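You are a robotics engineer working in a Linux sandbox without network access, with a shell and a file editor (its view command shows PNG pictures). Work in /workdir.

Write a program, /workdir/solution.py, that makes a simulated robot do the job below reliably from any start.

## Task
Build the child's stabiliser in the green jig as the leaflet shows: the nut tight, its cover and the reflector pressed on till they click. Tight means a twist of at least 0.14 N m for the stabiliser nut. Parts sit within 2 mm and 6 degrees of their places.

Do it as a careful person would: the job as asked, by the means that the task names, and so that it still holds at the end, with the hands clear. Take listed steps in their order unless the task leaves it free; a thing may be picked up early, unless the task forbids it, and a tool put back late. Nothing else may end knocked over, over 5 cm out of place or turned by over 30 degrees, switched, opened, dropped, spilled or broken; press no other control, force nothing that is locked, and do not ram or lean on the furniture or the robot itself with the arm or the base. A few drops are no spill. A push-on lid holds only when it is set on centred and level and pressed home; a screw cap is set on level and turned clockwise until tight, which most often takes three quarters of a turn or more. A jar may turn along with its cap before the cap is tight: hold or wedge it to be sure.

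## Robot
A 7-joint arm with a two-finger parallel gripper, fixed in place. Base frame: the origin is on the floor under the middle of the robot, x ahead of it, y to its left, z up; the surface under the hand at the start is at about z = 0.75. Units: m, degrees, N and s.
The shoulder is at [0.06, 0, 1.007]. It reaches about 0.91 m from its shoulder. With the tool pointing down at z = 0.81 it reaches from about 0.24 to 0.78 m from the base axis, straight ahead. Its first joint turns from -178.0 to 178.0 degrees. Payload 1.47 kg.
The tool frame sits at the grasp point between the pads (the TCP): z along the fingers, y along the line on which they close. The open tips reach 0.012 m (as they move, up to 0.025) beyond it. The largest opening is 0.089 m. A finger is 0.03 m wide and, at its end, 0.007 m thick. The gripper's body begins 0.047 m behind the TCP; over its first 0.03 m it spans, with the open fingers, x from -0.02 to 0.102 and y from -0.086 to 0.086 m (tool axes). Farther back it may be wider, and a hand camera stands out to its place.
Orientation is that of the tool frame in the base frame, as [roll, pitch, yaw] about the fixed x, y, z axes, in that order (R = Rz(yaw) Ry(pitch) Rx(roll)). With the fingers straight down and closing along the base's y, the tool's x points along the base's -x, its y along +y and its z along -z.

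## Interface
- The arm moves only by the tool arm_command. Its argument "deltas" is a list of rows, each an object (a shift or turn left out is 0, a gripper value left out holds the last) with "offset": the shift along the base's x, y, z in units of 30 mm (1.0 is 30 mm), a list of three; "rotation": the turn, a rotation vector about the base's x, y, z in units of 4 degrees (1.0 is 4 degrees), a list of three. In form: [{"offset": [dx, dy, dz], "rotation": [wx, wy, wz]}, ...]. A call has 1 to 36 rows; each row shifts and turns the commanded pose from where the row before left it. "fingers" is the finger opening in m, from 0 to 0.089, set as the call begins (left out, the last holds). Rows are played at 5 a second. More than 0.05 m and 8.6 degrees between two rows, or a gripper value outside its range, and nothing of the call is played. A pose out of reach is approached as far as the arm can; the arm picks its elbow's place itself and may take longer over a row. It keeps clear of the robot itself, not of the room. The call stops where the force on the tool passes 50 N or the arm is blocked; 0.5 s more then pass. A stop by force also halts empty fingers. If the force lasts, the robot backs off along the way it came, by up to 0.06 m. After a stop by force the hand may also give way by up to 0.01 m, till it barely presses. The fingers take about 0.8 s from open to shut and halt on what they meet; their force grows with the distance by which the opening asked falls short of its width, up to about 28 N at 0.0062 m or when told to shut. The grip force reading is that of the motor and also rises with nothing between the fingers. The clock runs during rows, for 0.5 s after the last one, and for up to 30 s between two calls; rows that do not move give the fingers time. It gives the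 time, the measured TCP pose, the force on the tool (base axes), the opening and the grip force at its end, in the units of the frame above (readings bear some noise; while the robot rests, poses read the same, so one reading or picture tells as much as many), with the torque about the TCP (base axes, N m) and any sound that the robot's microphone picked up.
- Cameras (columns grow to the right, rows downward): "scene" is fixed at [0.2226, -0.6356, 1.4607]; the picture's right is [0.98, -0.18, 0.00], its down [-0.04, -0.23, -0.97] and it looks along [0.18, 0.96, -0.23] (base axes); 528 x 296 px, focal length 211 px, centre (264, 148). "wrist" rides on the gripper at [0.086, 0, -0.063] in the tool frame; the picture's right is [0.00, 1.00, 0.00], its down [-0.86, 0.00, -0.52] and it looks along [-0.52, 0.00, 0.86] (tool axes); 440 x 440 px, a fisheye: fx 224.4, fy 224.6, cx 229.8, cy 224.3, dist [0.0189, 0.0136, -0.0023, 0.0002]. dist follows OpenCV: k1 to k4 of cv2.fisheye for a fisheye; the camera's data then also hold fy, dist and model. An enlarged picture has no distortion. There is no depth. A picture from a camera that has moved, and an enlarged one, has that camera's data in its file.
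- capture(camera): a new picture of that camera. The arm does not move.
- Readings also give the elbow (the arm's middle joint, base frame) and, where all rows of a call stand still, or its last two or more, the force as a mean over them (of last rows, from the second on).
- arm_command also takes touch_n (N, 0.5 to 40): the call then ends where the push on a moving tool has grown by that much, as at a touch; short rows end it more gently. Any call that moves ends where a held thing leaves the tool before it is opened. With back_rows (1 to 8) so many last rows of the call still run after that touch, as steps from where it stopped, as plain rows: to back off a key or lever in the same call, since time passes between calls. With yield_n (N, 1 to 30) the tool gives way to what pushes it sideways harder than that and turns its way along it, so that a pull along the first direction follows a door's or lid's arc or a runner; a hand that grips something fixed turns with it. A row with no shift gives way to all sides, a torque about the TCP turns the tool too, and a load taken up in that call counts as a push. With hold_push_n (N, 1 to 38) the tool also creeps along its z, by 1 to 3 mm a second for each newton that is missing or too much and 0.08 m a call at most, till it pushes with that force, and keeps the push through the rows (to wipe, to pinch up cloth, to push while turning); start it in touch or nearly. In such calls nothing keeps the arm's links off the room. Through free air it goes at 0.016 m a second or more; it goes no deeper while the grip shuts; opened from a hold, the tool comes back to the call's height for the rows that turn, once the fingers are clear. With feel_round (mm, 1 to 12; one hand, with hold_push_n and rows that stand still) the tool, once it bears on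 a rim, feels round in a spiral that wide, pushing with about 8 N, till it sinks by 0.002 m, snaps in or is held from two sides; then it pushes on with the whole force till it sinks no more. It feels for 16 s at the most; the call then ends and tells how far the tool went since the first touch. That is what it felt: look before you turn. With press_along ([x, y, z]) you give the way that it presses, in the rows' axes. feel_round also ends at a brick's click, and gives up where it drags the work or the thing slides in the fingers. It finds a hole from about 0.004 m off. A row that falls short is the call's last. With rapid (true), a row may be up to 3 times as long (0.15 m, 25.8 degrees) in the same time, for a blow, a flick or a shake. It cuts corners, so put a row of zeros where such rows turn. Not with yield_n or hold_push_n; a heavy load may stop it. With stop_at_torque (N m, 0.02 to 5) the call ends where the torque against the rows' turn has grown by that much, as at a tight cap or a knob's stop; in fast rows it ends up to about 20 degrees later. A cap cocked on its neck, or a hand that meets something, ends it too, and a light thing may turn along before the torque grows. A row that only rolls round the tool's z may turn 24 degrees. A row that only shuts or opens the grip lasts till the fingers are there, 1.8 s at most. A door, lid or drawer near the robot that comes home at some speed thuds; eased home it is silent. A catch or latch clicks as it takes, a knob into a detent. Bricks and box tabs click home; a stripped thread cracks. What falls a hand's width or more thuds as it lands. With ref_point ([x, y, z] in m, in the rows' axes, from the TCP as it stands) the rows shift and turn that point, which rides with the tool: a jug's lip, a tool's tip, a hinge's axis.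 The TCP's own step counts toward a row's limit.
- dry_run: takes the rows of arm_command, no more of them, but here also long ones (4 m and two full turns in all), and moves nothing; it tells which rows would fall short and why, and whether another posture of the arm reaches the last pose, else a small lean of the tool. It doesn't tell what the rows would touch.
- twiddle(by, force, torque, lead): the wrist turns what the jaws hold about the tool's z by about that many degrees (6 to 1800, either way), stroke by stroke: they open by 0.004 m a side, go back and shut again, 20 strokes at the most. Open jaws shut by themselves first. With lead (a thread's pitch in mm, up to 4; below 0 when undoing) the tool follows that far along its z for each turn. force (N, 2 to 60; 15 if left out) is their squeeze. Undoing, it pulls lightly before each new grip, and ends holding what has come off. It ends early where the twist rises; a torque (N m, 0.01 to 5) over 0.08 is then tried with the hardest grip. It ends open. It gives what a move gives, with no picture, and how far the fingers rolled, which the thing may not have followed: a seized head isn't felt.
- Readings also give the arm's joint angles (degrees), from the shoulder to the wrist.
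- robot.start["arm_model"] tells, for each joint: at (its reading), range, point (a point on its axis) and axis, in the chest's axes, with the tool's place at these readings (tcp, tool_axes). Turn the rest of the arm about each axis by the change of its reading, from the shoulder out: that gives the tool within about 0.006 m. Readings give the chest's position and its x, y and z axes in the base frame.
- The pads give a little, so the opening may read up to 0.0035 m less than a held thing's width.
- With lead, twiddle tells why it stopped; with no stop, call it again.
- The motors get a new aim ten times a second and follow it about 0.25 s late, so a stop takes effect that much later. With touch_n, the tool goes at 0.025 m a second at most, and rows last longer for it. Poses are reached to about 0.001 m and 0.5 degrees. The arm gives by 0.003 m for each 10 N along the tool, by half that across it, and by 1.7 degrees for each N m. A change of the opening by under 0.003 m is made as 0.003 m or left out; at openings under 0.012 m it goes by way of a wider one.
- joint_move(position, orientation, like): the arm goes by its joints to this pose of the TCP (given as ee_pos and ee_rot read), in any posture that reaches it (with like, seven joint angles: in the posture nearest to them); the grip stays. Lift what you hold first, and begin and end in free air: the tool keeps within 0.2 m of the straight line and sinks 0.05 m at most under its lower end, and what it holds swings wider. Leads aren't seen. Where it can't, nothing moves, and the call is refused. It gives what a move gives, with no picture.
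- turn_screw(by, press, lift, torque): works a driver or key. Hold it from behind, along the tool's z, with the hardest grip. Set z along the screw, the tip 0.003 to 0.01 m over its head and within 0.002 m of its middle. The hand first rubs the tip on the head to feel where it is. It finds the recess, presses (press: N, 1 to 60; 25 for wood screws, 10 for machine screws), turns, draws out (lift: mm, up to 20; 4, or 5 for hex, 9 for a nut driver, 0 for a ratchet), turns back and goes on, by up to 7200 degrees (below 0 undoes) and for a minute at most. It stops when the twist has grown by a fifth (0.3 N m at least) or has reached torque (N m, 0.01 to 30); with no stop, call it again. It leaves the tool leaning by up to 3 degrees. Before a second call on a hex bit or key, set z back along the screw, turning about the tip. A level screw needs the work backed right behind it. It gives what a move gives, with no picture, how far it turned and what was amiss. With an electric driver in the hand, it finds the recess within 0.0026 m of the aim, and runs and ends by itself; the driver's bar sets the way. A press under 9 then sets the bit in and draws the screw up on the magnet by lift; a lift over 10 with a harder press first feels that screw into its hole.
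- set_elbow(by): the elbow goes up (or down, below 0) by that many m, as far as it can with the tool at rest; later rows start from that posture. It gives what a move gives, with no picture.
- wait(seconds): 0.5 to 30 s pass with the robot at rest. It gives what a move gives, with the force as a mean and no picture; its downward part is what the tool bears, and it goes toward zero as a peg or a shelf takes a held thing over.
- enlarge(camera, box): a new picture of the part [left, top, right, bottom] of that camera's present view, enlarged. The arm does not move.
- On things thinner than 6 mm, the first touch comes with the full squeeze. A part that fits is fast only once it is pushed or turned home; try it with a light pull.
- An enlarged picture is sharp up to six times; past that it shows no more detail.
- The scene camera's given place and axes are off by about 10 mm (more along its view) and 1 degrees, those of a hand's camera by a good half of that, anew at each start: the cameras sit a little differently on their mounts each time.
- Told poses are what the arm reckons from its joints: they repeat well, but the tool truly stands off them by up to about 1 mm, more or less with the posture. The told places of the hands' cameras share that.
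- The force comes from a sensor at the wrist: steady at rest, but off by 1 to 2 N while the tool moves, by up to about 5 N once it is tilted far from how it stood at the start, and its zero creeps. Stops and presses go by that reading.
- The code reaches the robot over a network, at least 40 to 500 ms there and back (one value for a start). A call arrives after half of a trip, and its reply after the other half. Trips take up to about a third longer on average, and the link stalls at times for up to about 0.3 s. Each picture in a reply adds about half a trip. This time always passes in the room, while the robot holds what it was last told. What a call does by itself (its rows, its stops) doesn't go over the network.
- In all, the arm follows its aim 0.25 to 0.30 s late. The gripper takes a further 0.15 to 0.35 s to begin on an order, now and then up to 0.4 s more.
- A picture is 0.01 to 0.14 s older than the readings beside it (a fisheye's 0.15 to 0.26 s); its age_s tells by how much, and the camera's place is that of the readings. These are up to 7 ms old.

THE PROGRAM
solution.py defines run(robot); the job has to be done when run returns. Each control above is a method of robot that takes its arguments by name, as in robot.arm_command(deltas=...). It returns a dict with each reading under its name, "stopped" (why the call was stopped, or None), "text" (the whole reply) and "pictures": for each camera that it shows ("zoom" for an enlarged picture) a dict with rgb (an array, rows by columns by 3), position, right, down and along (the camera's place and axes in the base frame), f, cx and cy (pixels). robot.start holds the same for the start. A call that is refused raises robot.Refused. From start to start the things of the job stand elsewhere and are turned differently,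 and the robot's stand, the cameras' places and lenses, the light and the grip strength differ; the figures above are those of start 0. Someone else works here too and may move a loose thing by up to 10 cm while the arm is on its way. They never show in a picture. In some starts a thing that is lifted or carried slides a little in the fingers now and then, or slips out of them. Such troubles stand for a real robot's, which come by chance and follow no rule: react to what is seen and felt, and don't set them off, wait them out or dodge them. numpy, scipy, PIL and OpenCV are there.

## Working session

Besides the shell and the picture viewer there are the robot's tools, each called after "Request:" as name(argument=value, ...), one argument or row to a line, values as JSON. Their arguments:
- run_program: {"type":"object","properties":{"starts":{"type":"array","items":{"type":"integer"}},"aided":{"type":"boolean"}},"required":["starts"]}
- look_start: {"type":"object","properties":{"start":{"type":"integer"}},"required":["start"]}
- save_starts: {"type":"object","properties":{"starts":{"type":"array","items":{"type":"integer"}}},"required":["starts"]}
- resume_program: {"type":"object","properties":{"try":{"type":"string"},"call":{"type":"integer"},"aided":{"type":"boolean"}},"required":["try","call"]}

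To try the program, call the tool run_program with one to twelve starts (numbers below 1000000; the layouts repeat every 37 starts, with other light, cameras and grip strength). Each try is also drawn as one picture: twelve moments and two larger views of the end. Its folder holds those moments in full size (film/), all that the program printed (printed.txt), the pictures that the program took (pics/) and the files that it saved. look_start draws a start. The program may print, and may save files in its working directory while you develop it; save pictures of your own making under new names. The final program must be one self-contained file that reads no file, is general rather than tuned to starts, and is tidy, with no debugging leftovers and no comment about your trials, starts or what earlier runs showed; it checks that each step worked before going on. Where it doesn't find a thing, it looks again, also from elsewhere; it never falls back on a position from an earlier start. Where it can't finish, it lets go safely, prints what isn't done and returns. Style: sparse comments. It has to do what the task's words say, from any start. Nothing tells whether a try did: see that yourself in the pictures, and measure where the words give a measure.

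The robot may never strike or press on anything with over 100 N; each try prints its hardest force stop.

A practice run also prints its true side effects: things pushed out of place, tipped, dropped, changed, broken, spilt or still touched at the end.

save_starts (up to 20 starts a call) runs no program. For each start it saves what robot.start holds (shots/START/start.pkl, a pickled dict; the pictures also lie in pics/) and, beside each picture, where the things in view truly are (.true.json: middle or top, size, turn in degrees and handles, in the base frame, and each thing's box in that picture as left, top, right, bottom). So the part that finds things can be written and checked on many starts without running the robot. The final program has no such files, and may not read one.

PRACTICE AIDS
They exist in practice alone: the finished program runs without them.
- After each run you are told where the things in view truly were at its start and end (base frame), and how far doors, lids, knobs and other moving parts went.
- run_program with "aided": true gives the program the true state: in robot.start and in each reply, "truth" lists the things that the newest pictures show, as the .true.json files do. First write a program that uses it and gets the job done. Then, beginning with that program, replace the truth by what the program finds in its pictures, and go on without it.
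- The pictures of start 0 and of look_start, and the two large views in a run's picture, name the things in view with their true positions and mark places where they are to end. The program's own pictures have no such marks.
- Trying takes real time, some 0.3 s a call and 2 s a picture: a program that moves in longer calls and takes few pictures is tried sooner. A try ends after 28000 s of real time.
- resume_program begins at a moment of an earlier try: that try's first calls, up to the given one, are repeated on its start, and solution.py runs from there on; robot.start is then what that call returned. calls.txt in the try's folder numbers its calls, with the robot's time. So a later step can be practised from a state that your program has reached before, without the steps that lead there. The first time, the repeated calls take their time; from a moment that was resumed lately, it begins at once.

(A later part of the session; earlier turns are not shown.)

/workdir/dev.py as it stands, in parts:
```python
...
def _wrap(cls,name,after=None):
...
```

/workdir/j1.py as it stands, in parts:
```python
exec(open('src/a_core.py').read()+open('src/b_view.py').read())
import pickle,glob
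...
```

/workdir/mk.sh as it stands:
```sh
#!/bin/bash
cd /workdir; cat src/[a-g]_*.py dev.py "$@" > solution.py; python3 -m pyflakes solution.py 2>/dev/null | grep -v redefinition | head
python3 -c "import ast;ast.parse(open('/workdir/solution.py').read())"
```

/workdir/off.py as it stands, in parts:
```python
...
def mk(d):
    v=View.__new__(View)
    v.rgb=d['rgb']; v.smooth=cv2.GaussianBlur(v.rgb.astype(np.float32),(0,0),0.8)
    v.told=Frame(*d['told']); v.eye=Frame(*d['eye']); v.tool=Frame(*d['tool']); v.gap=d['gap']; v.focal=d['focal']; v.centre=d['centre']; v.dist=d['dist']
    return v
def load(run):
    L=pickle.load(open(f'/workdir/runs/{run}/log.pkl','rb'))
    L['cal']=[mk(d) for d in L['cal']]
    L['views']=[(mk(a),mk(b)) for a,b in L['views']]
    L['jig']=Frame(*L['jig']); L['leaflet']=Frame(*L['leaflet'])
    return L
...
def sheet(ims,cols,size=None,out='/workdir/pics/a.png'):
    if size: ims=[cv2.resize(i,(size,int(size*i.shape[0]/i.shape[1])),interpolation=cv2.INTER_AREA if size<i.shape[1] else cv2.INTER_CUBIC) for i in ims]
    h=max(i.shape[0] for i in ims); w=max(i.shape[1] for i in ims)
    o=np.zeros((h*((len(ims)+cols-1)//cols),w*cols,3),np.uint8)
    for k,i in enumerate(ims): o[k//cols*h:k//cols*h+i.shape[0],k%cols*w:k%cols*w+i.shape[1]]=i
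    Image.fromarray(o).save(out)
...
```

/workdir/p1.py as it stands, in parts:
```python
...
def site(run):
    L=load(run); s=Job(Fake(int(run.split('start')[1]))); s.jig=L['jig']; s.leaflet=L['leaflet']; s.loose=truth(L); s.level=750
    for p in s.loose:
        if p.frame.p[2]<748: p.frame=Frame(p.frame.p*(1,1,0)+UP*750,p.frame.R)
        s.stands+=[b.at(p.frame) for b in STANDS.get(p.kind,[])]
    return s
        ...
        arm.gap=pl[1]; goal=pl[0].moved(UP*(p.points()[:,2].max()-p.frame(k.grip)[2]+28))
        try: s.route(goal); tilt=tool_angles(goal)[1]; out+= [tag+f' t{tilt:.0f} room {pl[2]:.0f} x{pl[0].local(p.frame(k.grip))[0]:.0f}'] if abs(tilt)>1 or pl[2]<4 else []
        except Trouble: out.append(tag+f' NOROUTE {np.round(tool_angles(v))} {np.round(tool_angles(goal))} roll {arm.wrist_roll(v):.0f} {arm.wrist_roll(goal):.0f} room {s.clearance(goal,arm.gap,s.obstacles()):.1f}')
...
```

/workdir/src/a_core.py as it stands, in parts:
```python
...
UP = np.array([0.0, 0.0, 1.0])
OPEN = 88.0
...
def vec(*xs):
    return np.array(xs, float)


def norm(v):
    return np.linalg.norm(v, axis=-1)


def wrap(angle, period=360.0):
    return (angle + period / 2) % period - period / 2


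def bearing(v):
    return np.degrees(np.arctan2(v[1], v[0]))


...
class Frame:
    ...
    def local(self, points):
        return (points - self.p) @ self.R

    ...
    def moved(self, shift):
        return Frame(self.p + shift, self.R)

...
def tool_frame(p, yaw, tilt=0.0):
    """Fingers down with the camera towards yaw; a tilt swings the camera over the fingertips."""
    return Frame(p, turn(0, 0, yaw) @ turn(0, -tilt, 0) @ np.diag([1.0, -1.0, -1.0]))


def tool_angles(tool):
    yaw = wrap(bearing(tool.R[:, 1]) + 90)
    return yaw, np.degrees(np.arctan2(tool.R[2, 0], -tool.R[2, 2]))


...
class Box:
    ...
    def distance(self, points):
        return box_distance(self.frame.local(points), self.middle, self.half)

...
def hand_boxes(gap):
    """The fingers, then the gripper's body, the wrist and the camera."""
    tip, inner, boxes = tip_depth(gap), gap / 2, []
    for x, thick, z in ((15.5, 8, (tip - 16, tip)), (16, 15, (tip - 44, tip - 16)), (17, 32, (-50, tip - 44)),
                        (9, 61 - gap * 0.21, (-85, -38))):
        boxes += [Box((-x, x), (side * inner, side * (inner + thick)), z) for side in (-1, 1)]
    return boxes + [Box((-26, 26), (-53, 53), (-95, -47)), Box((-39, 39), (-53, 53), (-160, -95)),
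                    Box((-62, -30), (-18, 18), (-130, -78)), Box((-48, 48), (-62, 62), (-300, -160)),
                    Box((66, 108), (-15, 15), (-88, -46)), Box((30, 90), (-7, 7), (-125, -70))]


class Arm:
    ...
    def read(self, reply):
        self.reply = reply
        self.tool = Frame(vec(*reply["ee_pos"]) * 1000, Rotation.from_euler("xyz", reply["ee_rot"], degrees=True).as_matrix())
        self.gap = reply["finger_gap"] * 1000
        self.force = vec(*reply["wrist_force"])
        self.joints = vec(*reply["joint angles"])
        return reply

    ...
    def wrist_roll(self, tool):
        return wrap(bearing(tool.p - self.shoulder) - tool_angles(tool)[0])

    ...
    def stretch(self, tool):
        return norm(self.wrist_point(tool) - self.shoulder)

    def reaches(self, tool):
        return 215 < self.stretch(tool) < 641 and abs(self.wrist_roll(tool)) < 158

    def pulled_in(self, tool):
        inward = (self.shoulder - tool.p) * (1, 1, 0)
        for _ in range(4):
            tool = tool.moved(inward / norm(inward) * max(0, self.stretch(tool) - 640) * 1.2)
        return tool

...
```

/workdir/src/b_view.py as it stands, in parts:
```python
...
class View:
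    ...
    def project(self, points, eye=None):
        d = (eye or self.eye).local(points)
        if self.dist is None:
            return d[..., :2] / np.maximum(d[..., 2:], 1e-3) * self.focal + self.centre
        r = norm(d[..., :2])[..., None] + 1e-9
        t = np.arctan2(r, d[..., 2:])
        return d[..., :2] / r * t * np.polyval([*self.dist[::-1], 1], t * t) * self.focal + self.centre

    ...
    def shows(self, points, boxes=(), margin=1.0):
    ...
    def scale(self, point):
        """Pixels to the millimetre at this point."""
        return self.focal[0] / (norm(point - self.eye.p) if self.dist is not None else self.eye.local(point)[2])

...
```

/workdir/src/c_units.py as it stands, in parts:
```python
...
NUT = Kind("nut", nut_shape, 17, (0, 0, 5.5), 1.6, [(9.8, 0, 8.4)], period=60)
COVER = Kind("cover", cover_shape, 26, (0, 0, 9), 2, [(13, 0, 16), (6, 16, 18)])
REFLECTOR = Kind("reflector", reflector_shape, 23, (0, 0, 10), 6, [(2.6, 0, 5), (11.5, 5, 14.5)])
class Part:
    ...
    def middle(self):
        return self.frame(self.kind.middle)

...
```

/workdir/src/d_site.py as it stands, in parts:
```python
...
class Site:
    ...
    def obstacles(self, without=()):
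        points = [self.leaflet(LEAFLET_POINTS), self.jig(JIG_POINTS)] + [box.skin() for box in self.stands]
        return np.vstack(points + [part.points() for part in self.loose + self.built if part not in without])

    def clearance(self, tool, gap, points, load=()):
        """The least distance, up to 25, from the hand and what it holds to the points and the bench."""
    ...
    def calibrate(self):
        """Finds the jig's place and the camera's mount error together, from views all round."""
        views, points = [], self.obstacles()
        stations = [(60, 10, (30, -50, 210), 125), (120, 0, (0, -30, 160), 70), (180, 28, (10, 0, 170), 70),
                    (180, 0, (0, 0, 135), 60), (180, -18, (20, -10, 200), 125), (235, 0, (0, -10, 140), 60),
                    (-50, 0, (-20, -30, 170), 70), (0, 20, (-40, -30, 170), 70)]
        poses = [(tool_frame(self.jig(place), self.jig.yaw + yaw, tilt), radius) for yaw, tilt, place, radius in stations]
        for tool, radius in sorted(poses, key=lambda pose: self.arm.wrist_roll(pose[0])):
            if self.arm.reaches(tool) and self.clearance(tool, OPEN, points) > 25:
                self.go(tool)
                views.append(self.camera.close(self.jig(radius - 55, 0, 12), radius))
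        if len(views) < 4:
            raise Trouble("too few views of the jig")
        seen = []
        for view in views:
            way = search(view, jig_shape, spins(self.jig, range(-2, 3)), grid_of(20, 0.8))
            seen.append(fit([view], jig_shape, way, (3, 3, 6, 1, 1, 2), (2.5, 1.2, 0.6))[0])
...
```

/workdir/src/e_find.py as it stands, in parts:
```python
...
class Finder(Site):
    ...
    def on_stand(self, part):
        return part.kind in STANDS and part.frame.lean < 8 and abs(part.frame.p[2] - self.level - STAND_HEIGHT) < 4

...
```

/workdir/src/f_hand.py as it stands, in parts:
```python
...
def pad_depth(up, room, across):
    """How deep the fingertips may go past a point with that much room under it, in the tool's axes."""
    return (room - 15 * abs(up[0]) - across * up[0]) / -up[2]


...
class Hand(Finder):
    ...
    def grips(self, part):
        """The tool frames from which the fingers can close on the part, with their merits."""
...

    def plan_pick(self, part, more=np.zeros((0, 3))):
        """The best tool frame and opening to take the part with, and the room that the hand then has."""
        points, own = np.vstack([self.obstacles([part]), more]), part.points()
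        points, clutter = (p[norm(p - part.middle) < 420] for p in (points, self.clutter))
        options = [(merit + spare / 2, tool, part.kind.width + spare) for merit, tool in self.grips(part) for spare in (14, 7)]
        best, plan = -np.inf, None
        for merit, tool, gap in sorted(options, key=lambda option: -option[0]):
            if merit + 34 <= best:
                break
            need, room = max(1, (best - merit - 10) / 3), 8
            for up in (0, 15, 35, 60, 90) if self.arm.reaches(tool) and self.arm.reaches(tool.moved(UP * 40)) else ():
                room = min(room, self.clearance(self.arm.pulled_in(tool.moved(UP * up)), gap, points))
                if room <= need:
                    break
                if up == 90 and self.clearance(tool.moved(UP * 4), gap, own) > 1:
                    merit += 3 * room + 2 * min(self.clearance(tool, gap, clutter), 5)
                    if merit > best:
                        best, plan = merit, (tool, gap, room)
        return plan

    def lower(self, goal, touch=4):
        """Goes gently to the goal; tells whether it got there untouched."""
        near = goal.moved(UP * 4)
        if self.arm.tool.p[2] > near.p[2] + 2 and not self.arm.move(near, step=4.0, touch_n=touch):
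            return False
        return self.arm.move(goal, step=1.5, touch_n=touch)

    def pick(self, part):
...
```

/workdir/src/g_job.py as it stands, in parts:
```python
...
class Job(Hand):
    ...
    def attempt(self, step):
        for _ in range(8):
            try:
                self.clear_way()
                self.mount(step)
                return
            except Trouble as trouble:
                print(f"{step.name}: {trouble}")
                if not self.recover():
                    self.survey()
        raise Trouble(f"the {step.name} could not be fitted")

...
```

```bash
cd /workdir; cat > p3.py <<'EOF'
from p1 import *
s=site('010_start16'); p=[p for p in s.loose if p.kind is REFLECTOR][0]; arm=s.arm
print(s.jig.local(s.leaflet.p),s.leaflet.yaw-s.jig.yaw, s.jig.local(arm.shoulder), arm.pivots, arm.limits.tolist())
pts=s.obstacles([p]); b=bearing(p.frame.p-arm.shoulder)
for tilt in (45,52,60,66,72):
    row=[]
    for d in range(-10,60,8):
        R=tool_frame(p.frame.p,b+d,tilt).R; dep=pad_depth(R[2],4,-12)
        t=Frame(p.frame(p.kind.grip)-R@vec(-12,0,25-dep),R)
        row.append(f'{arm.stretch(t):.0f}/{s.clearance(t,30,pts):.0f}')
    print(tilt,row)
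EOF
python3 p3.py
```

```text
[67.76 77.69  0.  ] 0.6578932644729463 [  61.79 -627.88  257.12] [[  60.     0.1 1006.9]
 [  60.     0.1 1006.9]
 [  52.5  -23.4 1298.9]
 [  68.1   26.6 1303.3]
 [ 169.7  352.5 1385.6]
 [ 169.7  352.5 1385.6]
 [ 192.3  425.  1288.6]] [[-175.0, 175.0], [-116.0, 118.0], [-175.0, 175.0], [-3.0, 181.0], [-175.0, 175.0], [-95.0, 178.0], [-175.0, 175.0]]
45 ['634/-12', '632/-11', '633/-13', '636/-15', '642/-7', '651/-9', '663/-6', '679/1', '697/6']
52 ['623/-13', '622/-14', '623/-17', '625/-15', '631/-8', '640/-6', '653/-5', '670/2', '691/9']
60 ['618/-16', '618/-21', '618/-19', '618/-16', '622/-6', '631/-8', '645/-3', '664/4', '686/11']
66 ['617/-16', '620/-25', '618/-43', '617/-19', '619/-8', '627/-9', '642/-8', '661/-7', '685/5']
72 ['618/-16', '626/-38', '622/-50', '616/-27', '618/-21', '626/-23', '640/-20', '661/-10', '686/-7']
```

```bash
cd /workdir; python3 - <<'EOF'
p='src/a_core.py'; s=open(p).read()
s=s.replace('''    return boxes + [Box((-26, 26), (-53, 53), (-95, -47)), Box((-39, 39), (-53, 53), (-160, -95)),
                    Box((-62, -30), (-18, 18), (-130, -78)), Box((-48, 48), (-62, 62), (-300, -160)),
                    Box((66, 108), (-15, 15), (-88, -46)), Box((30, 90), (-7, 7), (-125, -70))]''','''    return boxes + [Box((-22, 22), (-53, 53), (-78, -47)), Box((-28, 28), (-53, 53), (-95, -78)),
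                    Box((-39, 39), (-53, 53), (-160, -95)), Box((-62, -30), (-18, 18), (-130, -78)),
                    Box((-48, 48), (-62, 62), (-300, -160)),
                    Box((66, 108), (-15, 15), (-88, -46)), Box((30, 90), (-7, 7), (-125, -70))]''')
open(p,'w').write(s)
p='src/f_hand.py'; s=open(p).read()
a=s.index('    def plan_pick('); b=s.index('    def lower(')
s=s[:a]+'''    def plan_pick(self, part, more=np.zeros((0, 3))):
        """The best tool frame and opening to take the part with, and the room that the hand then has.
        Where it is hemmed in, the hand stands aside and one closing finger sweeps it to the middle."""
        arm, width = self.arm, part.kind.width
        points, own = np.vstack([self.obstacles([part]), more]), part.points()
        points, clutter = (p[norm(p - part.middle) < 420] for p in (points, self.clutter))
        sides = (0,) if self.on_stand(part) else (0, 9, -9, 18, -18, 27, -27)
        options = [(merit + spare / 2 - abs(side) / 2 - 8 * (side != 0), tool, side, width + spare + 2 * abs(side))
                   for merit, tool in self.grips(part) if arm.stretch(tool) < 650 for side in sides for spare in (14, 7)]
        best, plan = -np.inf, None
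        for merit, tool, side, gap in sorted(options, key=lambda option: -option[0]):
            if merit + 34 <= best:
                break
            tool, need, room = tool.moved(tool.R[:, 1] * side), max(1, (best - merit - 10) / 3), 8
            if gap > OPEN or not arm.reaches(tool):
                continue
            for up, opening in [(0, gap), (0, width), (0, (gap + width) / 2)] + list(product((15, 35, 60, 90), (gap, width))):
                room = min(room, self.clearance(arm.pulled_in(tool.moved(UP * up)), opening, points))
                if room <= need:
                    break
            else:
                merit += 3 * room + 2 * min(self.clearance(tool, gap, clutter), 5)
                if merit > best and arm.reaches(tool.moved(UP * 40)) and self.clearance(tool.moved(UP * 4), gap, own) > 1:
                    best, plan = merit, (tool, gap, room)
        return plan

'''+s[b:]
open(p,'w').write(s)
p='p1.py'; s=open(p).read()
s=s.replace("x{pl[0].local(p.frame(k.grip))[0]:.0f}","xy{pl[0].local(p.frame(k.grip))[:2].round()}")
open(p,'w').write(s)
EOF
python3 p1.py
```

```text
start0 whee753 t10 room 8 xy[-9.  0.] 2
start1 whee852 t30 room 8 xy[-9. -0.] | nut715 t0 room 1 xy[12. -0.] 11
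start2 bush715 t-10 room 8 xy[0. 0.] | whee747 t10 room 8 xy[-9.  0.] | refl633 t0 room 1 xy[-12.  -9.] 19
start4 bolt766 t10 room 8 xy[-0.  0.] | refl860 t38 room 8 xy[-12.  -0.] 2
start7  2
start8 whee845 t30 room 8 xy[-9. -0.] | refl772 t0 room 3 xy[-9. -0.] 4
start9 bolt810 t30 room 8 xy[ 9. -0.] | nut763 t10 room 5 xy[-9.  0.] 2
start12  2
start13 whee812 t30 room 8 xy[-9.  0.] | cove812 t52 room 4 xy[-9.  0.] | refl923 t52 room 8 xy[-12.   0.] 2
start16 whee883 t45 room 8 xy[-9. -0.] | refl913 NOPLAN[319. 192.   0.] 1
start18 cove596 t0 room 1 xy[ 12. -18.] | refl597 t0 room 1 xy[-12.   0.] 50
```

```bash
cd /workdir; cat > p3.py <<'EOF'
from p1 import *
def why(s,t,gap,pts):
    o=[]
    for k,b in enumerate(hand_boxes(round(gap))):
        d=b.distance(t.local(pts)); 
        if d.min()<6: o.append(f'b{k}:{d.min():.0f}@{s.jig.local(pts[d.argmin()]).round()}')
    return o
for run,kind in (('010_start1',NUT),('010_start18',COVER),('010_start2',REFLECTOR)):
    s=site(run); p=[p for p in s.loose if p.kind is kind][0]; pts=s.obstacles([p]); t,gap,room=s.plan_pick(p)
    print(run,s.jig.local(s.leaflet.p),round(s.leaflet.yaw-s.jig.yaw),'yaw',wrap(tool_angles(t)[0]-s.jig.yaw).round(),'roll',s.arm.wrist_roll(t).round(),s.arm.stretch(t).round(),gap,why(s,t,gap,pts))
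s=site('010_start16'); p=[p for p in s.loose if p.kind is REFLECTOR][0]; arm=s.arm
pts=s.obstacles([p]); b=bearing(p.frame.p-arm.shoulder)
for tilt in (45,52,60):
  for d in (14,22,30):
    R=tool_frame(p.frame.p,b+d,tilt).R; dep=pad_depth(R[2],4,-12)
    t=Frame(p.frame(p.kind.grip)-R@vec(-12,27,25-dep),R)
    print(tilt,d,arm.stretch(t).round(),why(s,t,84,pts))
EOF
python3 p3.py
```

```text
010_start1 [56.08 81.96  0.  ] 0 yaw -69.0 roll 157.0 605.0 24 ['b1:1@[68. 30.  8.]', 'b13:2@[127. -19.  77.]']
010_start18 [56.06 81.66  0.  ] 0 yaw -75.0 roll 152.0 469.0 76 ['b0:5@[123.  85.   7.]', 'b1:3@[43. 30.  8.]']
010_start2 [55.45 82.43  0.  ] 0 yaw 45.0 roll 29.0 512.0 55 ['b13:3@[234. 125.  75.]']
45 14 629.0 ['b6:-4@[238. 130.  89.]', 'b8:-3@[277. 122.  75.]', 'b9:-8@[245. 142. 109.]', 'b10:3@[237. 153. 130.]', 'b14:6@[277. 146. 116.]']
45 22 631.0 ['b6:-6@[222. 126.  82.]', 'b8:-9@[253. 122.  75.]', 'b9:-3@[277. 142. 109.]', 'b13:5@[277. 162. 143.]']
45 30 636.0 ['b4:5@[230. 114.  62.]', 'b6:-8@[230. 122.  75.]', 'b8:-14@[269. 122.  75.]', 'b9:3@[277. 142. 109.]', 'b13:5@[277. 169. 157.]']
52 14 618.0 ['b6:-7@[238. 126.  82.]', 'b8:-4@[277. 118.  68.]', 'b9:-3@[245. 138. 102.]', 'b13:-2@[277. 162. 143.]', 'b14:5@[277. 142. 109.]']
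52 22 619.0 ['b6:-9@[238. 122.  75.]', 'b8:-10@[261. 118.  68.]', 'b9:4@[277. 138. 102.]', 'b13:2@[277. 177. 170.]']
52 30 625.0 ['b4:4@[238. 110.  55.]', 'b6:-9@[238. 118.  68.]', 'b8:-15@[269. 122.  75.]', 'b13:4@[277. 173. 164.]']
60 14 612.0 ['b6:-8@[238. 118.  68.]', 'b8:-5@[277. 111.  55.]', 'b9:3@[238. 130.  89.]', 'b11:5@[270. 103.  41.]', 'b13:-2@[277. 154. 130.]', 'b14:4@[277. 134.  96.]']
60 22 612.0 ['b6:-6@[222. 114.  62.]', 'b8:-11@[262. 114.  62.]', 'b11:1@[323.  39.  44.]', 'b13:2@[277. 169. 157.]']
60 30 616.0 ['b4:4@[230. 118.  68.]', 'b6:-7@[254. 114.  62.]', 'b8:-14@[277. 118.  68.]', 'b11:-4@[323.  39.  44.]', 'b13:4@[277. 169. 157.]']
```

```bash
cd /workdir; sed -i 's/vec(-12,27,25-dep)/vec(-12,27*SG,25-dep)/; s/^for run,kind in .*/SG=-1\nfor run,kind in ():/; s/for d in (14,22,30)/for d in (6,14,22,30)/; s/for tilt in (45,52,60)/for tilt in (45,52)/' p3.py; python3 p3.py
```

```text
45 6 636.0 ['b6:-3@[277. 130.  89.]', 'b8:1@[277. 122.  75.]', 'b9:1@[277. 122.  75.]']
45 14 644.0 ['b6:-6@[277. 130.  89.]']
45 22 654.0 ['b6:-7@[277. 130.  89.]']
45 30 667.0 ['b6:-3@[277. 126.  82.]']
52 6 626.0 ['b6:-6@[277. 126.  82.]', 'b8:0@[277. 118.  68.]', 'b9:1@[277. 118.  68.]', 'b11:5@[334.  38.  56.]']
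52 14 633.0 ['b6:-7@[269. 126.  82.]']
52 22 642.0 ['b6:-7@[277. 122.  75.]']
52 30 655.0 ['b6:-2@[277. 122.  75.]']
```

```bash
cd /workdir; cat >> dev.py <<'EOF'
NAMES={'stabiliser axle bolt':'bolt','stabiliser washer':'washer','brass wheel bush':'bush','pink stabiliser wheel':'wheel','white stabiliser leg':'leg','stabiliser nut':'nut','black nut cover':'cover','round orange reflector':'reflector'}
TRUTH=[[]]
_init=Arm.__init__
def _arm_init(s,robot):
    en=robot.enlarge
    def enlarge(**k):
        r=en(**k); TRUTH[0]=r.get('truth') or []; return r
    robot.enlarge=enlarge; _init(s,robot)
Arm.__init__=_arm_init
def _true(s,part):
    t=[x for x in TRUTH[0] if NAMES.get(x['name'])==part.kind.name]
    if not t: return ''
    x=min(t,key=lambda x:norm(vec(*x['centre'])*1e3-part.middle))
    return f"true-est {vec(*x['centre'])*1e3-part.middle} tilt {x['tilt']} est {part.frame.lean:.0f}"
_wrap(Job,'measure',lambda s,r,p:_true(s,p))
_wrap(Job,'regauge',lambda s,r:_true(s,s.held)+f' gap {s.arm.gap:.1f}')
EOF
./mk.sh
```

```text
(no output)
```

Request:
run_program(
  starts=[5,13],
  aided=true,
)

```text
start 5: the program ran to its end; ended at 14 s after 8 calls; force stops 0; side effects: none; picture: runs/018_start5/film.png
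truly, at the start (base frame, m): stabiliser axle bolt middle [0.492, 0.379, 0.782], turned 101.0 degrees; stabiliser washer middle [0.524, 0.187, 0.771], turned -49.0 degrees; brass wheel bush middle [0.32, 0.443, 0.767], turned 44.0 degrees; pink stabiliser wheel middle [0.205, 0.668, 0.766], turned -126.0 degrees; stabiliser washer middle [0.554, 0.153, 0.771], turned -49.0 degrees; white stabiliser leg middle [0.638, 0.206, 0.79], turned -54.0 degrees; stabiliser washer middle [0.584, 0.119, 0.771], turned -49.0 degrees; stabiliser nut middle [0.275, 0.532, 0.754], turned -111.0 degrees; black nut cover middle [0.168, 0.55, 0.759], turned 66.0 degrees; round orange reflector middle [0.469, 0.235, 0.757], turned -53.0 degrees
truly, at the end (base frame, m): stabiliser axle bolt middle [0.492, 0.379, 0.782], turned 101.0 degrees; stabiliser washer middle [0.524, 0.187, 0.771], turned -49.0 degrees; brass wheel bush middle [0.32, 0.443, 0.767], turned 44.0 degrees; pink stabiliser wheel middle [0.205, 0.668, 0.766], turned -126.0 degrees; stabiliser washer middle [0.554, 0.153, 0.771], turned -49.0 degrees; white stabiliser leg middle [0.638, 0.206, 0.79], turned -54.0 degrees; stabiliser washer middle [0.584, 0.119, 0.771], turned -49.0 degrees; stabiliser nut middle [0.275, 0.532, 0.754], turned -111.0 degrees; black nut cover middle [0.168, 0.55, 0.759], turned 66.0 degrees; round orange reflector middle [0.469, 0.235, 0.757], turned -53.0 degrees; stabiliser leaflet middle [0.556, 0.5, 0.883], turned -45.0 degrees; washer peg board middle [0.554, 0.153, 0.762], turned -49.0 degrees; leg rest middle [0.635, 0.211, 0.778], turned -54.0 degrees
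Not done: bolt, first washer, bush, wheel, second washer, leg, third washer, nut, cover, reflector (too few views of the jig)

start 13: the program ran to its end; ended at 11 s after 8 calls; force stops 0; side effects: none; picture: runs/018_start13/film.png
truly, at the start (base frame, m): stabiliser axle bolt middle [0.431, 0.414, 0.782], turned 42.0 degrees; stabiliser washer middle [0.527, 0.315, 0.771], turned -35.0 degrees; brass wheel bush middle [0.354, 0.478, 0.767], turned -90.0 degrees; pink stabiliser wheel middle [0.211, 0.784, 0.766], turned -103.0 degrees; stabiliser washer middle [0.564, 0.289, 0.771], turned -35.0 degrees; white stabiliser leg middle [0.648, 0.341, 0.79], turned -54.0 degrees; stabiliser nut middle [0.395, 0.616, 0.754], turned -59.0 degrees; black nut cover middle [0.366, 0.725, 0.759], turned 17.0 degrees
truly, at the end (base frame, m): stabiliser axle bolt middle [0.431, 0.414, 0.782], turned 42.0 degrees; stabiliser washer middle [0.527, 0.315, 0.771], turned -35.0 degrees; brass wheel bush middle [0.354, 0.478, 0.767], turned -90.0 degrees; pink stabiliser wheel middle [0.211, 0.784, 0.766], turned -103.0 degrees; stabiliser washer middle [0.564, 0.289, 0.771], turned -35.0 degrees; white stabiliser leg middle [0.648, 0.341, 0.79], turned -54.0 degrees; stabiliser washer middle [0.601, 0.263, 0.771], turned -35.0 degrees; stabiliser nut middle [0.395, 0.616, 0.754], turned -59.0 degrees; black nut cover middle [0.366, 0.725, 0.759], turned 17.0 degrees; round orange reflector middle [0.821, 0.422, 0.757], turned -29.0 degrees; stabiliser leaflet middle [0.592, 0.606, 0.883], turned -45.0 degrees; washer peg board middle [0.564, 0.289, 0.762], turned -35.0 degrees; leg rest middle [0.645, 0.346, 0.778], turned -54.0 degrees
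Not done: bolt, first washer, bush, wheel, second washer, leg, third washer, nut, cover, reflector (too few views of the jig)
```

```bash
cd /workdir; sed -i 's/self.clearance(tool, OPEN, points) > 25/self.clearance(tool, OPEN, points) > 22/' src/d_site.py; ./mk.sh
```

```text
(no output)
```

Request:
run_program(
  starts=[5],
  aided=true,
)

```text
start 5: the program ran to its end; ended at 641 s after 227 calls; force stops 0; side effects: none; picture: runs/019_start5/film.png
truly, at the start (base frame, m): stabiliser axle bolt middle [0.492, 0.379, 0.782], turned 101.0 degrees; stabiliser washer middle [0.524, 0.187, 0.771], turned -49.0 degrees; brass wheel bush middle [0.32, 0.443, 0.767], turned 44.0 degrees; pink stabiliser wheel middle [0.205, 0.668, 0.766], turned -126.0 degrees; stabiliser washer middle [0.554, 0.153, 0.771], turned -49.0 degrees; white stabiliser leg middle [0.638, 0.206, 0.79], turned -54.0 degrees; stabiliser washer middle [0.584, 0.119, 0.771], turned -49.0 degrees; stabiliser nut middle [0.275, 0.532, 0.754], turned -111.0 degrees; black nut cover middle [0.168, 0.55, 0.759], turned 66.0 degrees; round orange reflector middle [0.469, 0.235, 0.757], turned -53.0 degrees
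truly, at the end (base frame, m): stabiliser axle bolt middle [0.475, 0.417, 0.769], turned 123.0 degrees; stabiliser washer middle [0.524, 0.187, 0.771], turned -49.0 degrees; brass wheel bush middle [0.32, 0.443, 0.767], turned 44.0 degrees; pink stabiliser wheel middle [0.205, 0.668, 0.766], turned -126.0 degrees; stabiliser washer middle [0.554, 0.153, 0.771], turned -49.0 degrees; white stabiliser leg middle [0.638, 0.206, 0.79], turned -54.0 degrees; stabiliser washer middle [0.584, 0.119, 0.771], turned -49.0 degrees; stabiliser nut middle [0.275, 0.532, 0.754], turned -111.0 degrees; black nut cover middle [0.168, 0.55, 0.759], turned 66.0 degrees; round orange reflector middle [0.469, 0.235, 0.757], turned -53.0 degrees; hand brush middle [0.813, 0.177, 0.789], turned 50.0 degrees; reflector rest middle [0.707, 0.255, 0.756], turned -45.0 degrees; leg rest middle [0.635, 0.211, 0.778], turned -54.0 degrees; washer peg board middle [0.554, 0.153, 0.762], turned -49.0 degrees; dried mud crumb middle [1.01, 0.267, 0.753], turned 100.0 degrees; dried mud crumb middle [1.026, 0.287, 0.753], turned 113.0 degrees
bolt: the move ended early
bolt: the bolt is not where it seemed to be
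bolt: the bolt is not where it seemed to be
bolt: the bolt is not where it seemed to be
bolt: the bolt is not where it seemed to be
bolt: the reflector is not where it seemed to be
bolt: the bolt is not where it seemed to be
bolt: the bolt is not where it seemed to be
Not done: bolt, first washer, bush, wheel, second washer, leg, third washer, nut, cover, reflector (the bolt could not be fitted)
```

```bash
cd /workdir; head -32 runs/019_start5/log.txt | cut -c1-330
```

```text
  calibrate cpu 2.9 (array([389.1, 416.8, 749.6]), np.float64(-44.8))
  survey cpu 35.9 bolt[99,47,0] wash[258,-68,20] wash[303,-69,20] wash[348,-74,20] bush[-67,-29,0] whee[-306,49,0] leg[251,41,20] nut[-162,1,0] cove[-250,-62,0] refl[184,-72,0] clutter 465
[78s] mount bolt
[78s] pick bolt
     o001 measure bolt 0.99 [100.1  45.5   0. ] lean 0 moved [ 0. -0. -0.]
  measure cpu 0.2 true-est [-0.1  0.5 -0.1] tilt 0 est 0
  plan_pick cpu 0.2 bolt angles [100.   0.] gap 24 room 8.0 pad [ 0.   0.  10.9]
     o002 pinpoint bolt 0.83 [100.1  45.7   0.6] lean 0 moved [ 0.   0.1 -0.6]
     o003 pinpoint bolt 0.83 [100.2  45.8   0.6] lean 0 moved [ 0.   0.1 -0. ]
     o004 regauge bolt 0.77 [99.9 45.3  0.6] lean 0 moved [ 0.6  0.  -0. ]
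  regauge cpu 0.1 true-est [0.1 0.7 0.3] tilt 0 est 0 gap 9.9
      reply 135.8 stopped in row 8: the held thing left the tool; the commanded pose is now the measured one {}
  TROUBLE in mount the move ended early
[136s] recover
  survey cpu 34.2 bolt[391,7,0] wash[258,-68,20] wash[303,-71,20] wash[348,-74,20] bush[-66,-29,0] whee[-306,49,0] leg[251,41,20] nut[-162,1,0] cove[-250,-60,0] refl[184,-72,0] clutter 496
[170s] mount bolt
[170s] pick bolt
     o005 measure bolt 0.14 [381.3   7.5   0. ] lean 0 moved [-0.1 -0.4 -0. ]
  TROUBLE in measure the bolt is not where it seemed to be
  TROUBLE in pick the bolt is not where it seemed to be
  TROUBLE in mount the bolt is not where it seemed to be
[204s] recover
  survey cpu 34.0 bolt[349,-74,0] wash[258,-68,20] wash[351,-74,0] wash[303,-69,20] bush[-67,-31,0] whee[-306,49,0] leg[251,41,20] nut[-162,1,0] cove[-250,-62,0] refl[184,-72,0] clutter 378
[236s] mount bolt
[236s] pick bolt
     o006 measure bolt 0.21 [349.5 -70.8  -0. ] lean 0 moved [1.1 0.2 0.3]
  TROUBLE in measure the bolt is not where it seemed to be
  TROUBLE in pick the bolt is not where it seemed to be
  TROUBLE in mount the bolt is not where it seemed to be
[273s] recover
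  survey cpu 35.6 bolt[-331,94,0] wash[350,-80,0] wash[258,-68,20] wash[303,-71,20] bush[-67,-29,0] whee[-309,49,0] leg[251,41,20] nut[-162,1,0] cove[-249,-60,0] refl[184,-72,0] clutter 479
[306s] mount bolt
```

View /workdir/runs/019_start5/film.png

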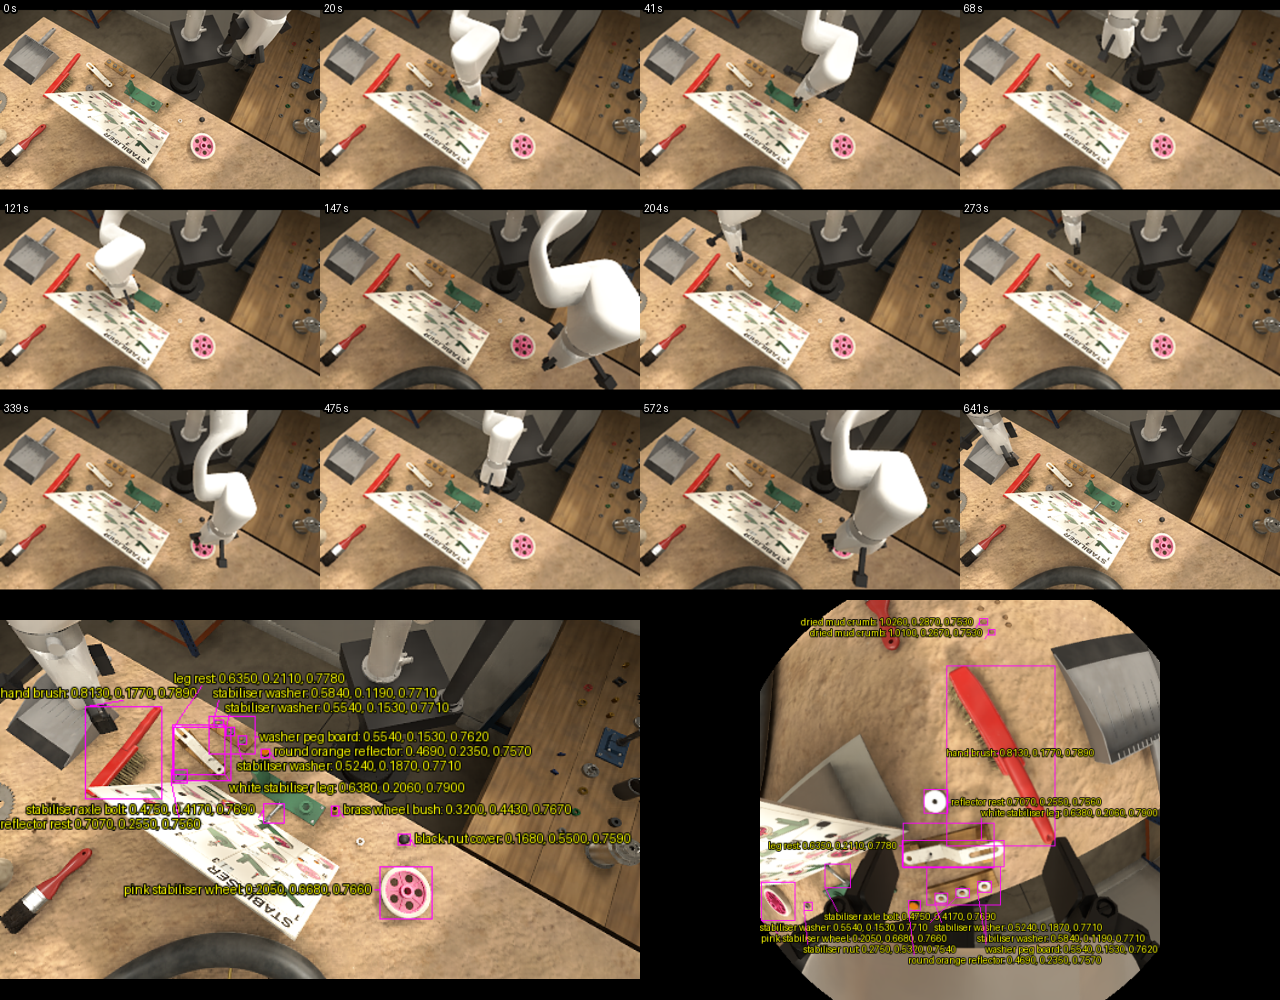

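```bash
cd /workdir; cat >> off.py <<'EOF'
def survey(run,k):
    d=pickle.load(open(f'/workdir/runs/{run}/survey{k}.pkl','rb')); d['views']=[mk(v) for v in d['views']]; d['jig']=Frame(*d['jig']); d['leaflet']=Frame(*d['leaflet']); return d
def crop(v,p,r,size=300):
    x,y=v.project(p); h=r*v.scale(p); k=size/2/h
    return cv2.warpAffine(v.rgb,np.array([[k,0,size/2-k*x],[0,k,size/2-k*y]]),(size,size),flags=cv2.INTER_CUBIC)
EOF
python3 - <<'EOF'
from off import *
p=vec(475,417,769); ims=[]
for k in (2,3):
    d=survey('019_start5',k)
    ims+=[crop(v,p,60) for v in d['views'] if v.shows(p[None])[0]]
print(d['views'][0].rgb.shape)
sheet(ims[:4],4)
EOF
```

```text
(440, 440, 3)
```

View /workdir/pics/a.png

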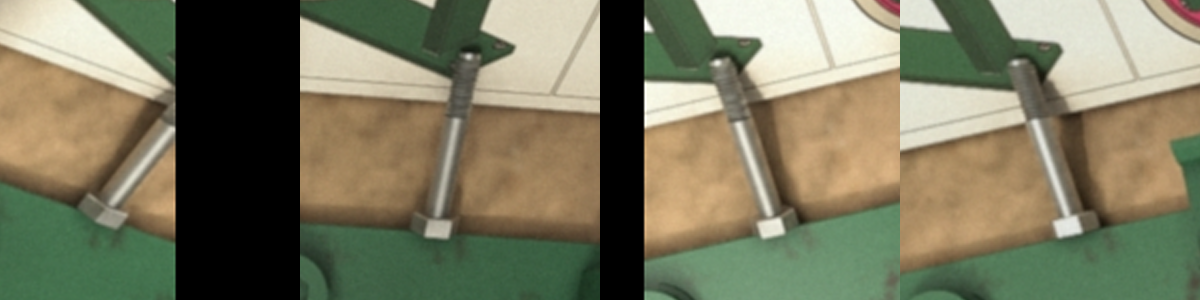

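```bash
cd /workdir; sed -i 's/for _ in range(8):\n            try:/XX/' src/g_job.py; python3 - <<'EOF'
p='src/g_job.py'; s=open(p).read()
s=s.replace("for _ in range(8):\n            try:","for _ in range(3):\n            try:")
open(p,'w').write(s)
EOF
./mk.sh
```

```text
(no output)
```

Request:
run_program(
  starts=[13,7],
  aided=true,
)

```text
start 13: the program crashed; ended at 600 s after 254 calls; force stops 0; side effects: none; picture: runs/020_start13/film.png
truly, at the start (base frame, m): stabiliser axle bolt middle [0.431, 0.414, 0.782], turned 42.0 degrees; stabiliser washer middle [0.527, 0.315, 0.771], turned -35.0 degrees; brass wheel bush middle [0.354, 0.478, 0.767], turned -90.0 degrees; pink stabiliser wheel middle [0.211, 0.784, 0.766], turned -103.0 degrees; stabiliser washer middle [0.564, 0.289, 0.771], turned -35.0 degrees; white stabiliser leg middle [0.648, 0.341, 0.79], turned -54.0 degrees; stabiliser nut middle [0.395, 0.616, 0.754], turned -59.0 degrees; black nut cover middle [0.366, 0.725, 0.759], turned 17.0 degrees
truly, at the end (base frame, m): stabiliser axle bolt middle [0.424, 0.523, 0.794], turned 71.0 degrees; pink stabiliser wheel middle [0.424, 0.524, 0.788], turned -93.0 degrees; white stabiliser leg middle [0.478, 0.469, 0.828], turned -45.0 degrees; stabiliser washer middle [0.425, 0.523, 0.813], turned 81.0 degrees; stabiliser nut middle [0.424, 0.523, 0.823], turned 85.0 degrees; black nut cover middle [0.366, 0.725, 0.759], turned 17.0 degrees; stabiliser leaflet middle [0.592, 0.606, 0.883], turned -45.0 degrees; washer peg board middle [0.564, 0.289, 0.762], turned -35.0 degrees; leg rest middle [0.645, 0.346, 0.778], turned -54.0 degrees; reflector rest middle [0.743, 0.36, 0.756], turned -45.0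 degrees
m.shoulder))))
    ~~~~~~~~~^^^^^^^^^^^^^^^^^^^^^^^^^^^^^^^^^^^^^^^^^^^^^^^^^^^^^^^^^^^^^^^^^^^^^^^^^^^^^^^^^^^^^^^^^^^
  File "solution.py", line 1411, in g
    try: r=f(s,*a,**k)
           ~^^^^^^^^^^
  File "solution.py", line 1109, in pick
    above = self.measure(part)
  File "solution.py", line 1411, in g
    try: r=f(s,*a,**k)
           ~^^^^^^^^^^
  File "solution.py", line 1015, in measure
    self.go(self.viewpoint(part.middle + UP * 5, 170))
    ~~~~~~~^^^^^^^^^^^^^^^^^^^^^^^^^^^^^^^^^^^^^^^^^^^
  File "solution.py", line 813, in go
    raise Trouble("the move ended early")
<run_path>.Trouble: the move ended early

During handling of the above exception, another exception occurred:

Traceback (most recent call last):
  File "solution.py", line 1369, in run
    job.build()
    ~~~~~~~~~^^
  File "solution.py", line 1243, in build
    self.attempt(self.todo[0])
    ~~~~~~~~~~~~^^^^^^^^^^^^^^
  File "solution.py", line 1255, in attempt
    self.survey()
    ~~~~~~~~~~~^^
  File "solution.py", line 1411, in g
    try: r=f(s,*a,**k)
           ~^^^^^^^^^^
  File "solution.py", line 963, in survey
    self.map_bench(sights)
    ~~~~~~~~~~~~~~^^^^^^^^
  File "solution.py", line 1423, in map_bench
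    return _sight(s,sights)
  File "solution.py", line 990, in map_bench
    shades, seen = np.moveaxis([sight.read("bench", spots) for sight in sights], 1, 0)
                   ~~~~~~~~~~~^^^^^^^^^^^^^^^^^^^^^^^^^^^^^^^^^^^^^^^^^^^^^^^^^^^^^^^^
numpy.exceptions.AxisError: source: axis 1 is out of bounds for array of dimension 1

start 7: the program crashed; ended at 529 s after 243 calls; force stops 0; side effects: none; picture: runs/020_start7/film.png
truly, at the start (base frame, m): stabiliser axle bolt middle [0.473, 0.285, 0.782], turned -65.0 degrees; stabiliser washer middle [0.576, 0.21, 0.771], turned -37.0 degrees; brass wheel bush middle [0.431, 0.325, 0.767], turned -60.0 degrees; pink stabiliser wheel middle [0.225, 0.644, 0.766], turned -155.0 degrees; stabiliser washer middle [0.612, 0.183, 0.771], turned -37.0 degrees; white stabiliser leg middle [0.707, 0.205, 0.79], turned -49.0 degrees; stabiliser washer middle [0.648, 0.156, 0.771], turned -37.0 degrees; stabiliser nut middle [0.343, 0.517, 0.754], turned 164.0 degrees; black nut cover middle [0.395, 0.533, 0.759], turned 15.0 degrees; round orange reflector middle [0.52, 0.342, 0.765], turned 111.0 degrees; washer peg board middle [0.612, 0.183, 0.762], turned -37.0 degrees
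truly, at the end (base frame, m): stabiliser axle bolt middle [0.46, 0.417, 0.794], turned -49.0 degrees; pink stabiliser wheel middle [0.459, 0.417, 0.788], turned -163.0 degrees; white stabiliser leg middle [0.514, 0.363, 0.828], turned -45.0 degrees; stabiliser washer middle [0.46, 0.417, 0.813], turned 27.0 degrees; stabiliser nut middle [0.46, 0.417, 0.822], turned 5.0 degrees; black nut cover middle [0.395, 0.533, 0.759], turned 15.0 degrees; round orange reflector middle [0.352, 0.449, 0.757], turned 111.0 degrees; stabiliser leaflet middle [0.634, 0.486, 0.883], turned -44.0 degrees; washer peg board middle [0.611, 0.183, 0.762], turned -37.0 degrees; leg rest middle [0.703, 0.209, 0.778], turned -49.0 degrees; reflector rest middle [0.778, 0.254, 0.756], turned -45.0 degrees
m.shoulder))))
    ~~~~~~~~~^^^^^^^^^^^^^^^^^^^^^^^^^^^^^^^^^^^^^^^^^^^^^^^^^^^^^^^^^^^^^^^^^^^^^^^^^^^^^^^^^^^^^^^^^^^
  File "solution.py", line 1411, in g
    try: r=f(s,*a,**k)
           ~^^^^^^^^^^
  File "solution.py", line 1109, in pick
    above = self.measure(part)
  File "solution.py", line 1411, in g
    try: r=f(s,*a,**k)
           ~^^^^^^^^^^
  File "solution.py", line 1015, in measure
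    self.go(self.viewpoint(part.middle + UP * 5, 170))
    ~~~~~~~^^^^^^^^^^^^^^^^^^^^^^^^^^^^^^^^^^^^^^^^^^^
  File "solution.py", line 813, in go
    raise Trouble("the move ended early")
<run_path>.Trouble: the move ended early

During handling of the above exception, another exception occurred:

Traceback (most recent call last):
  File "solution.py", line 1369, in run
    job.build()
    ~~~~~~~~~^^
  File "solution.py", line 1243, in build
    self.attempt(self.todo[0])
    ~~~~~~~~~~~~^^^^^^^^^^^^^^
  File "solution.py", line 1255, in attempt
    self.survey()
    ~~~~~~~~~~~^^
  File "solution.py", line 1411, in g
    try: r=f(s,*a,**k)
           ~^^^^^^^^^^
  File "solution.py", line 963, in survey
    self.map_bench(sights)
    ~~~~~~~~~~~~~~^^^^^^^^
  File "solution.py", line 1423, in map_bench
    return _sight(s,sights)
  File "solution.py", line 990, in map_bench
    shades, seen = np.moveaxis([sight.read("bench", spots) for sight in sights], 1, 0)
                   ~~~~~~~~~~~^^^^^^^^^^^^^^^^^^^^^^^^^^^^^^^^^^^^^^^^^^^^^^^^^^^^^^^^
numpy.exceptions.AxisError: source: axis 1 is out of bounds for array of dimension 1
```

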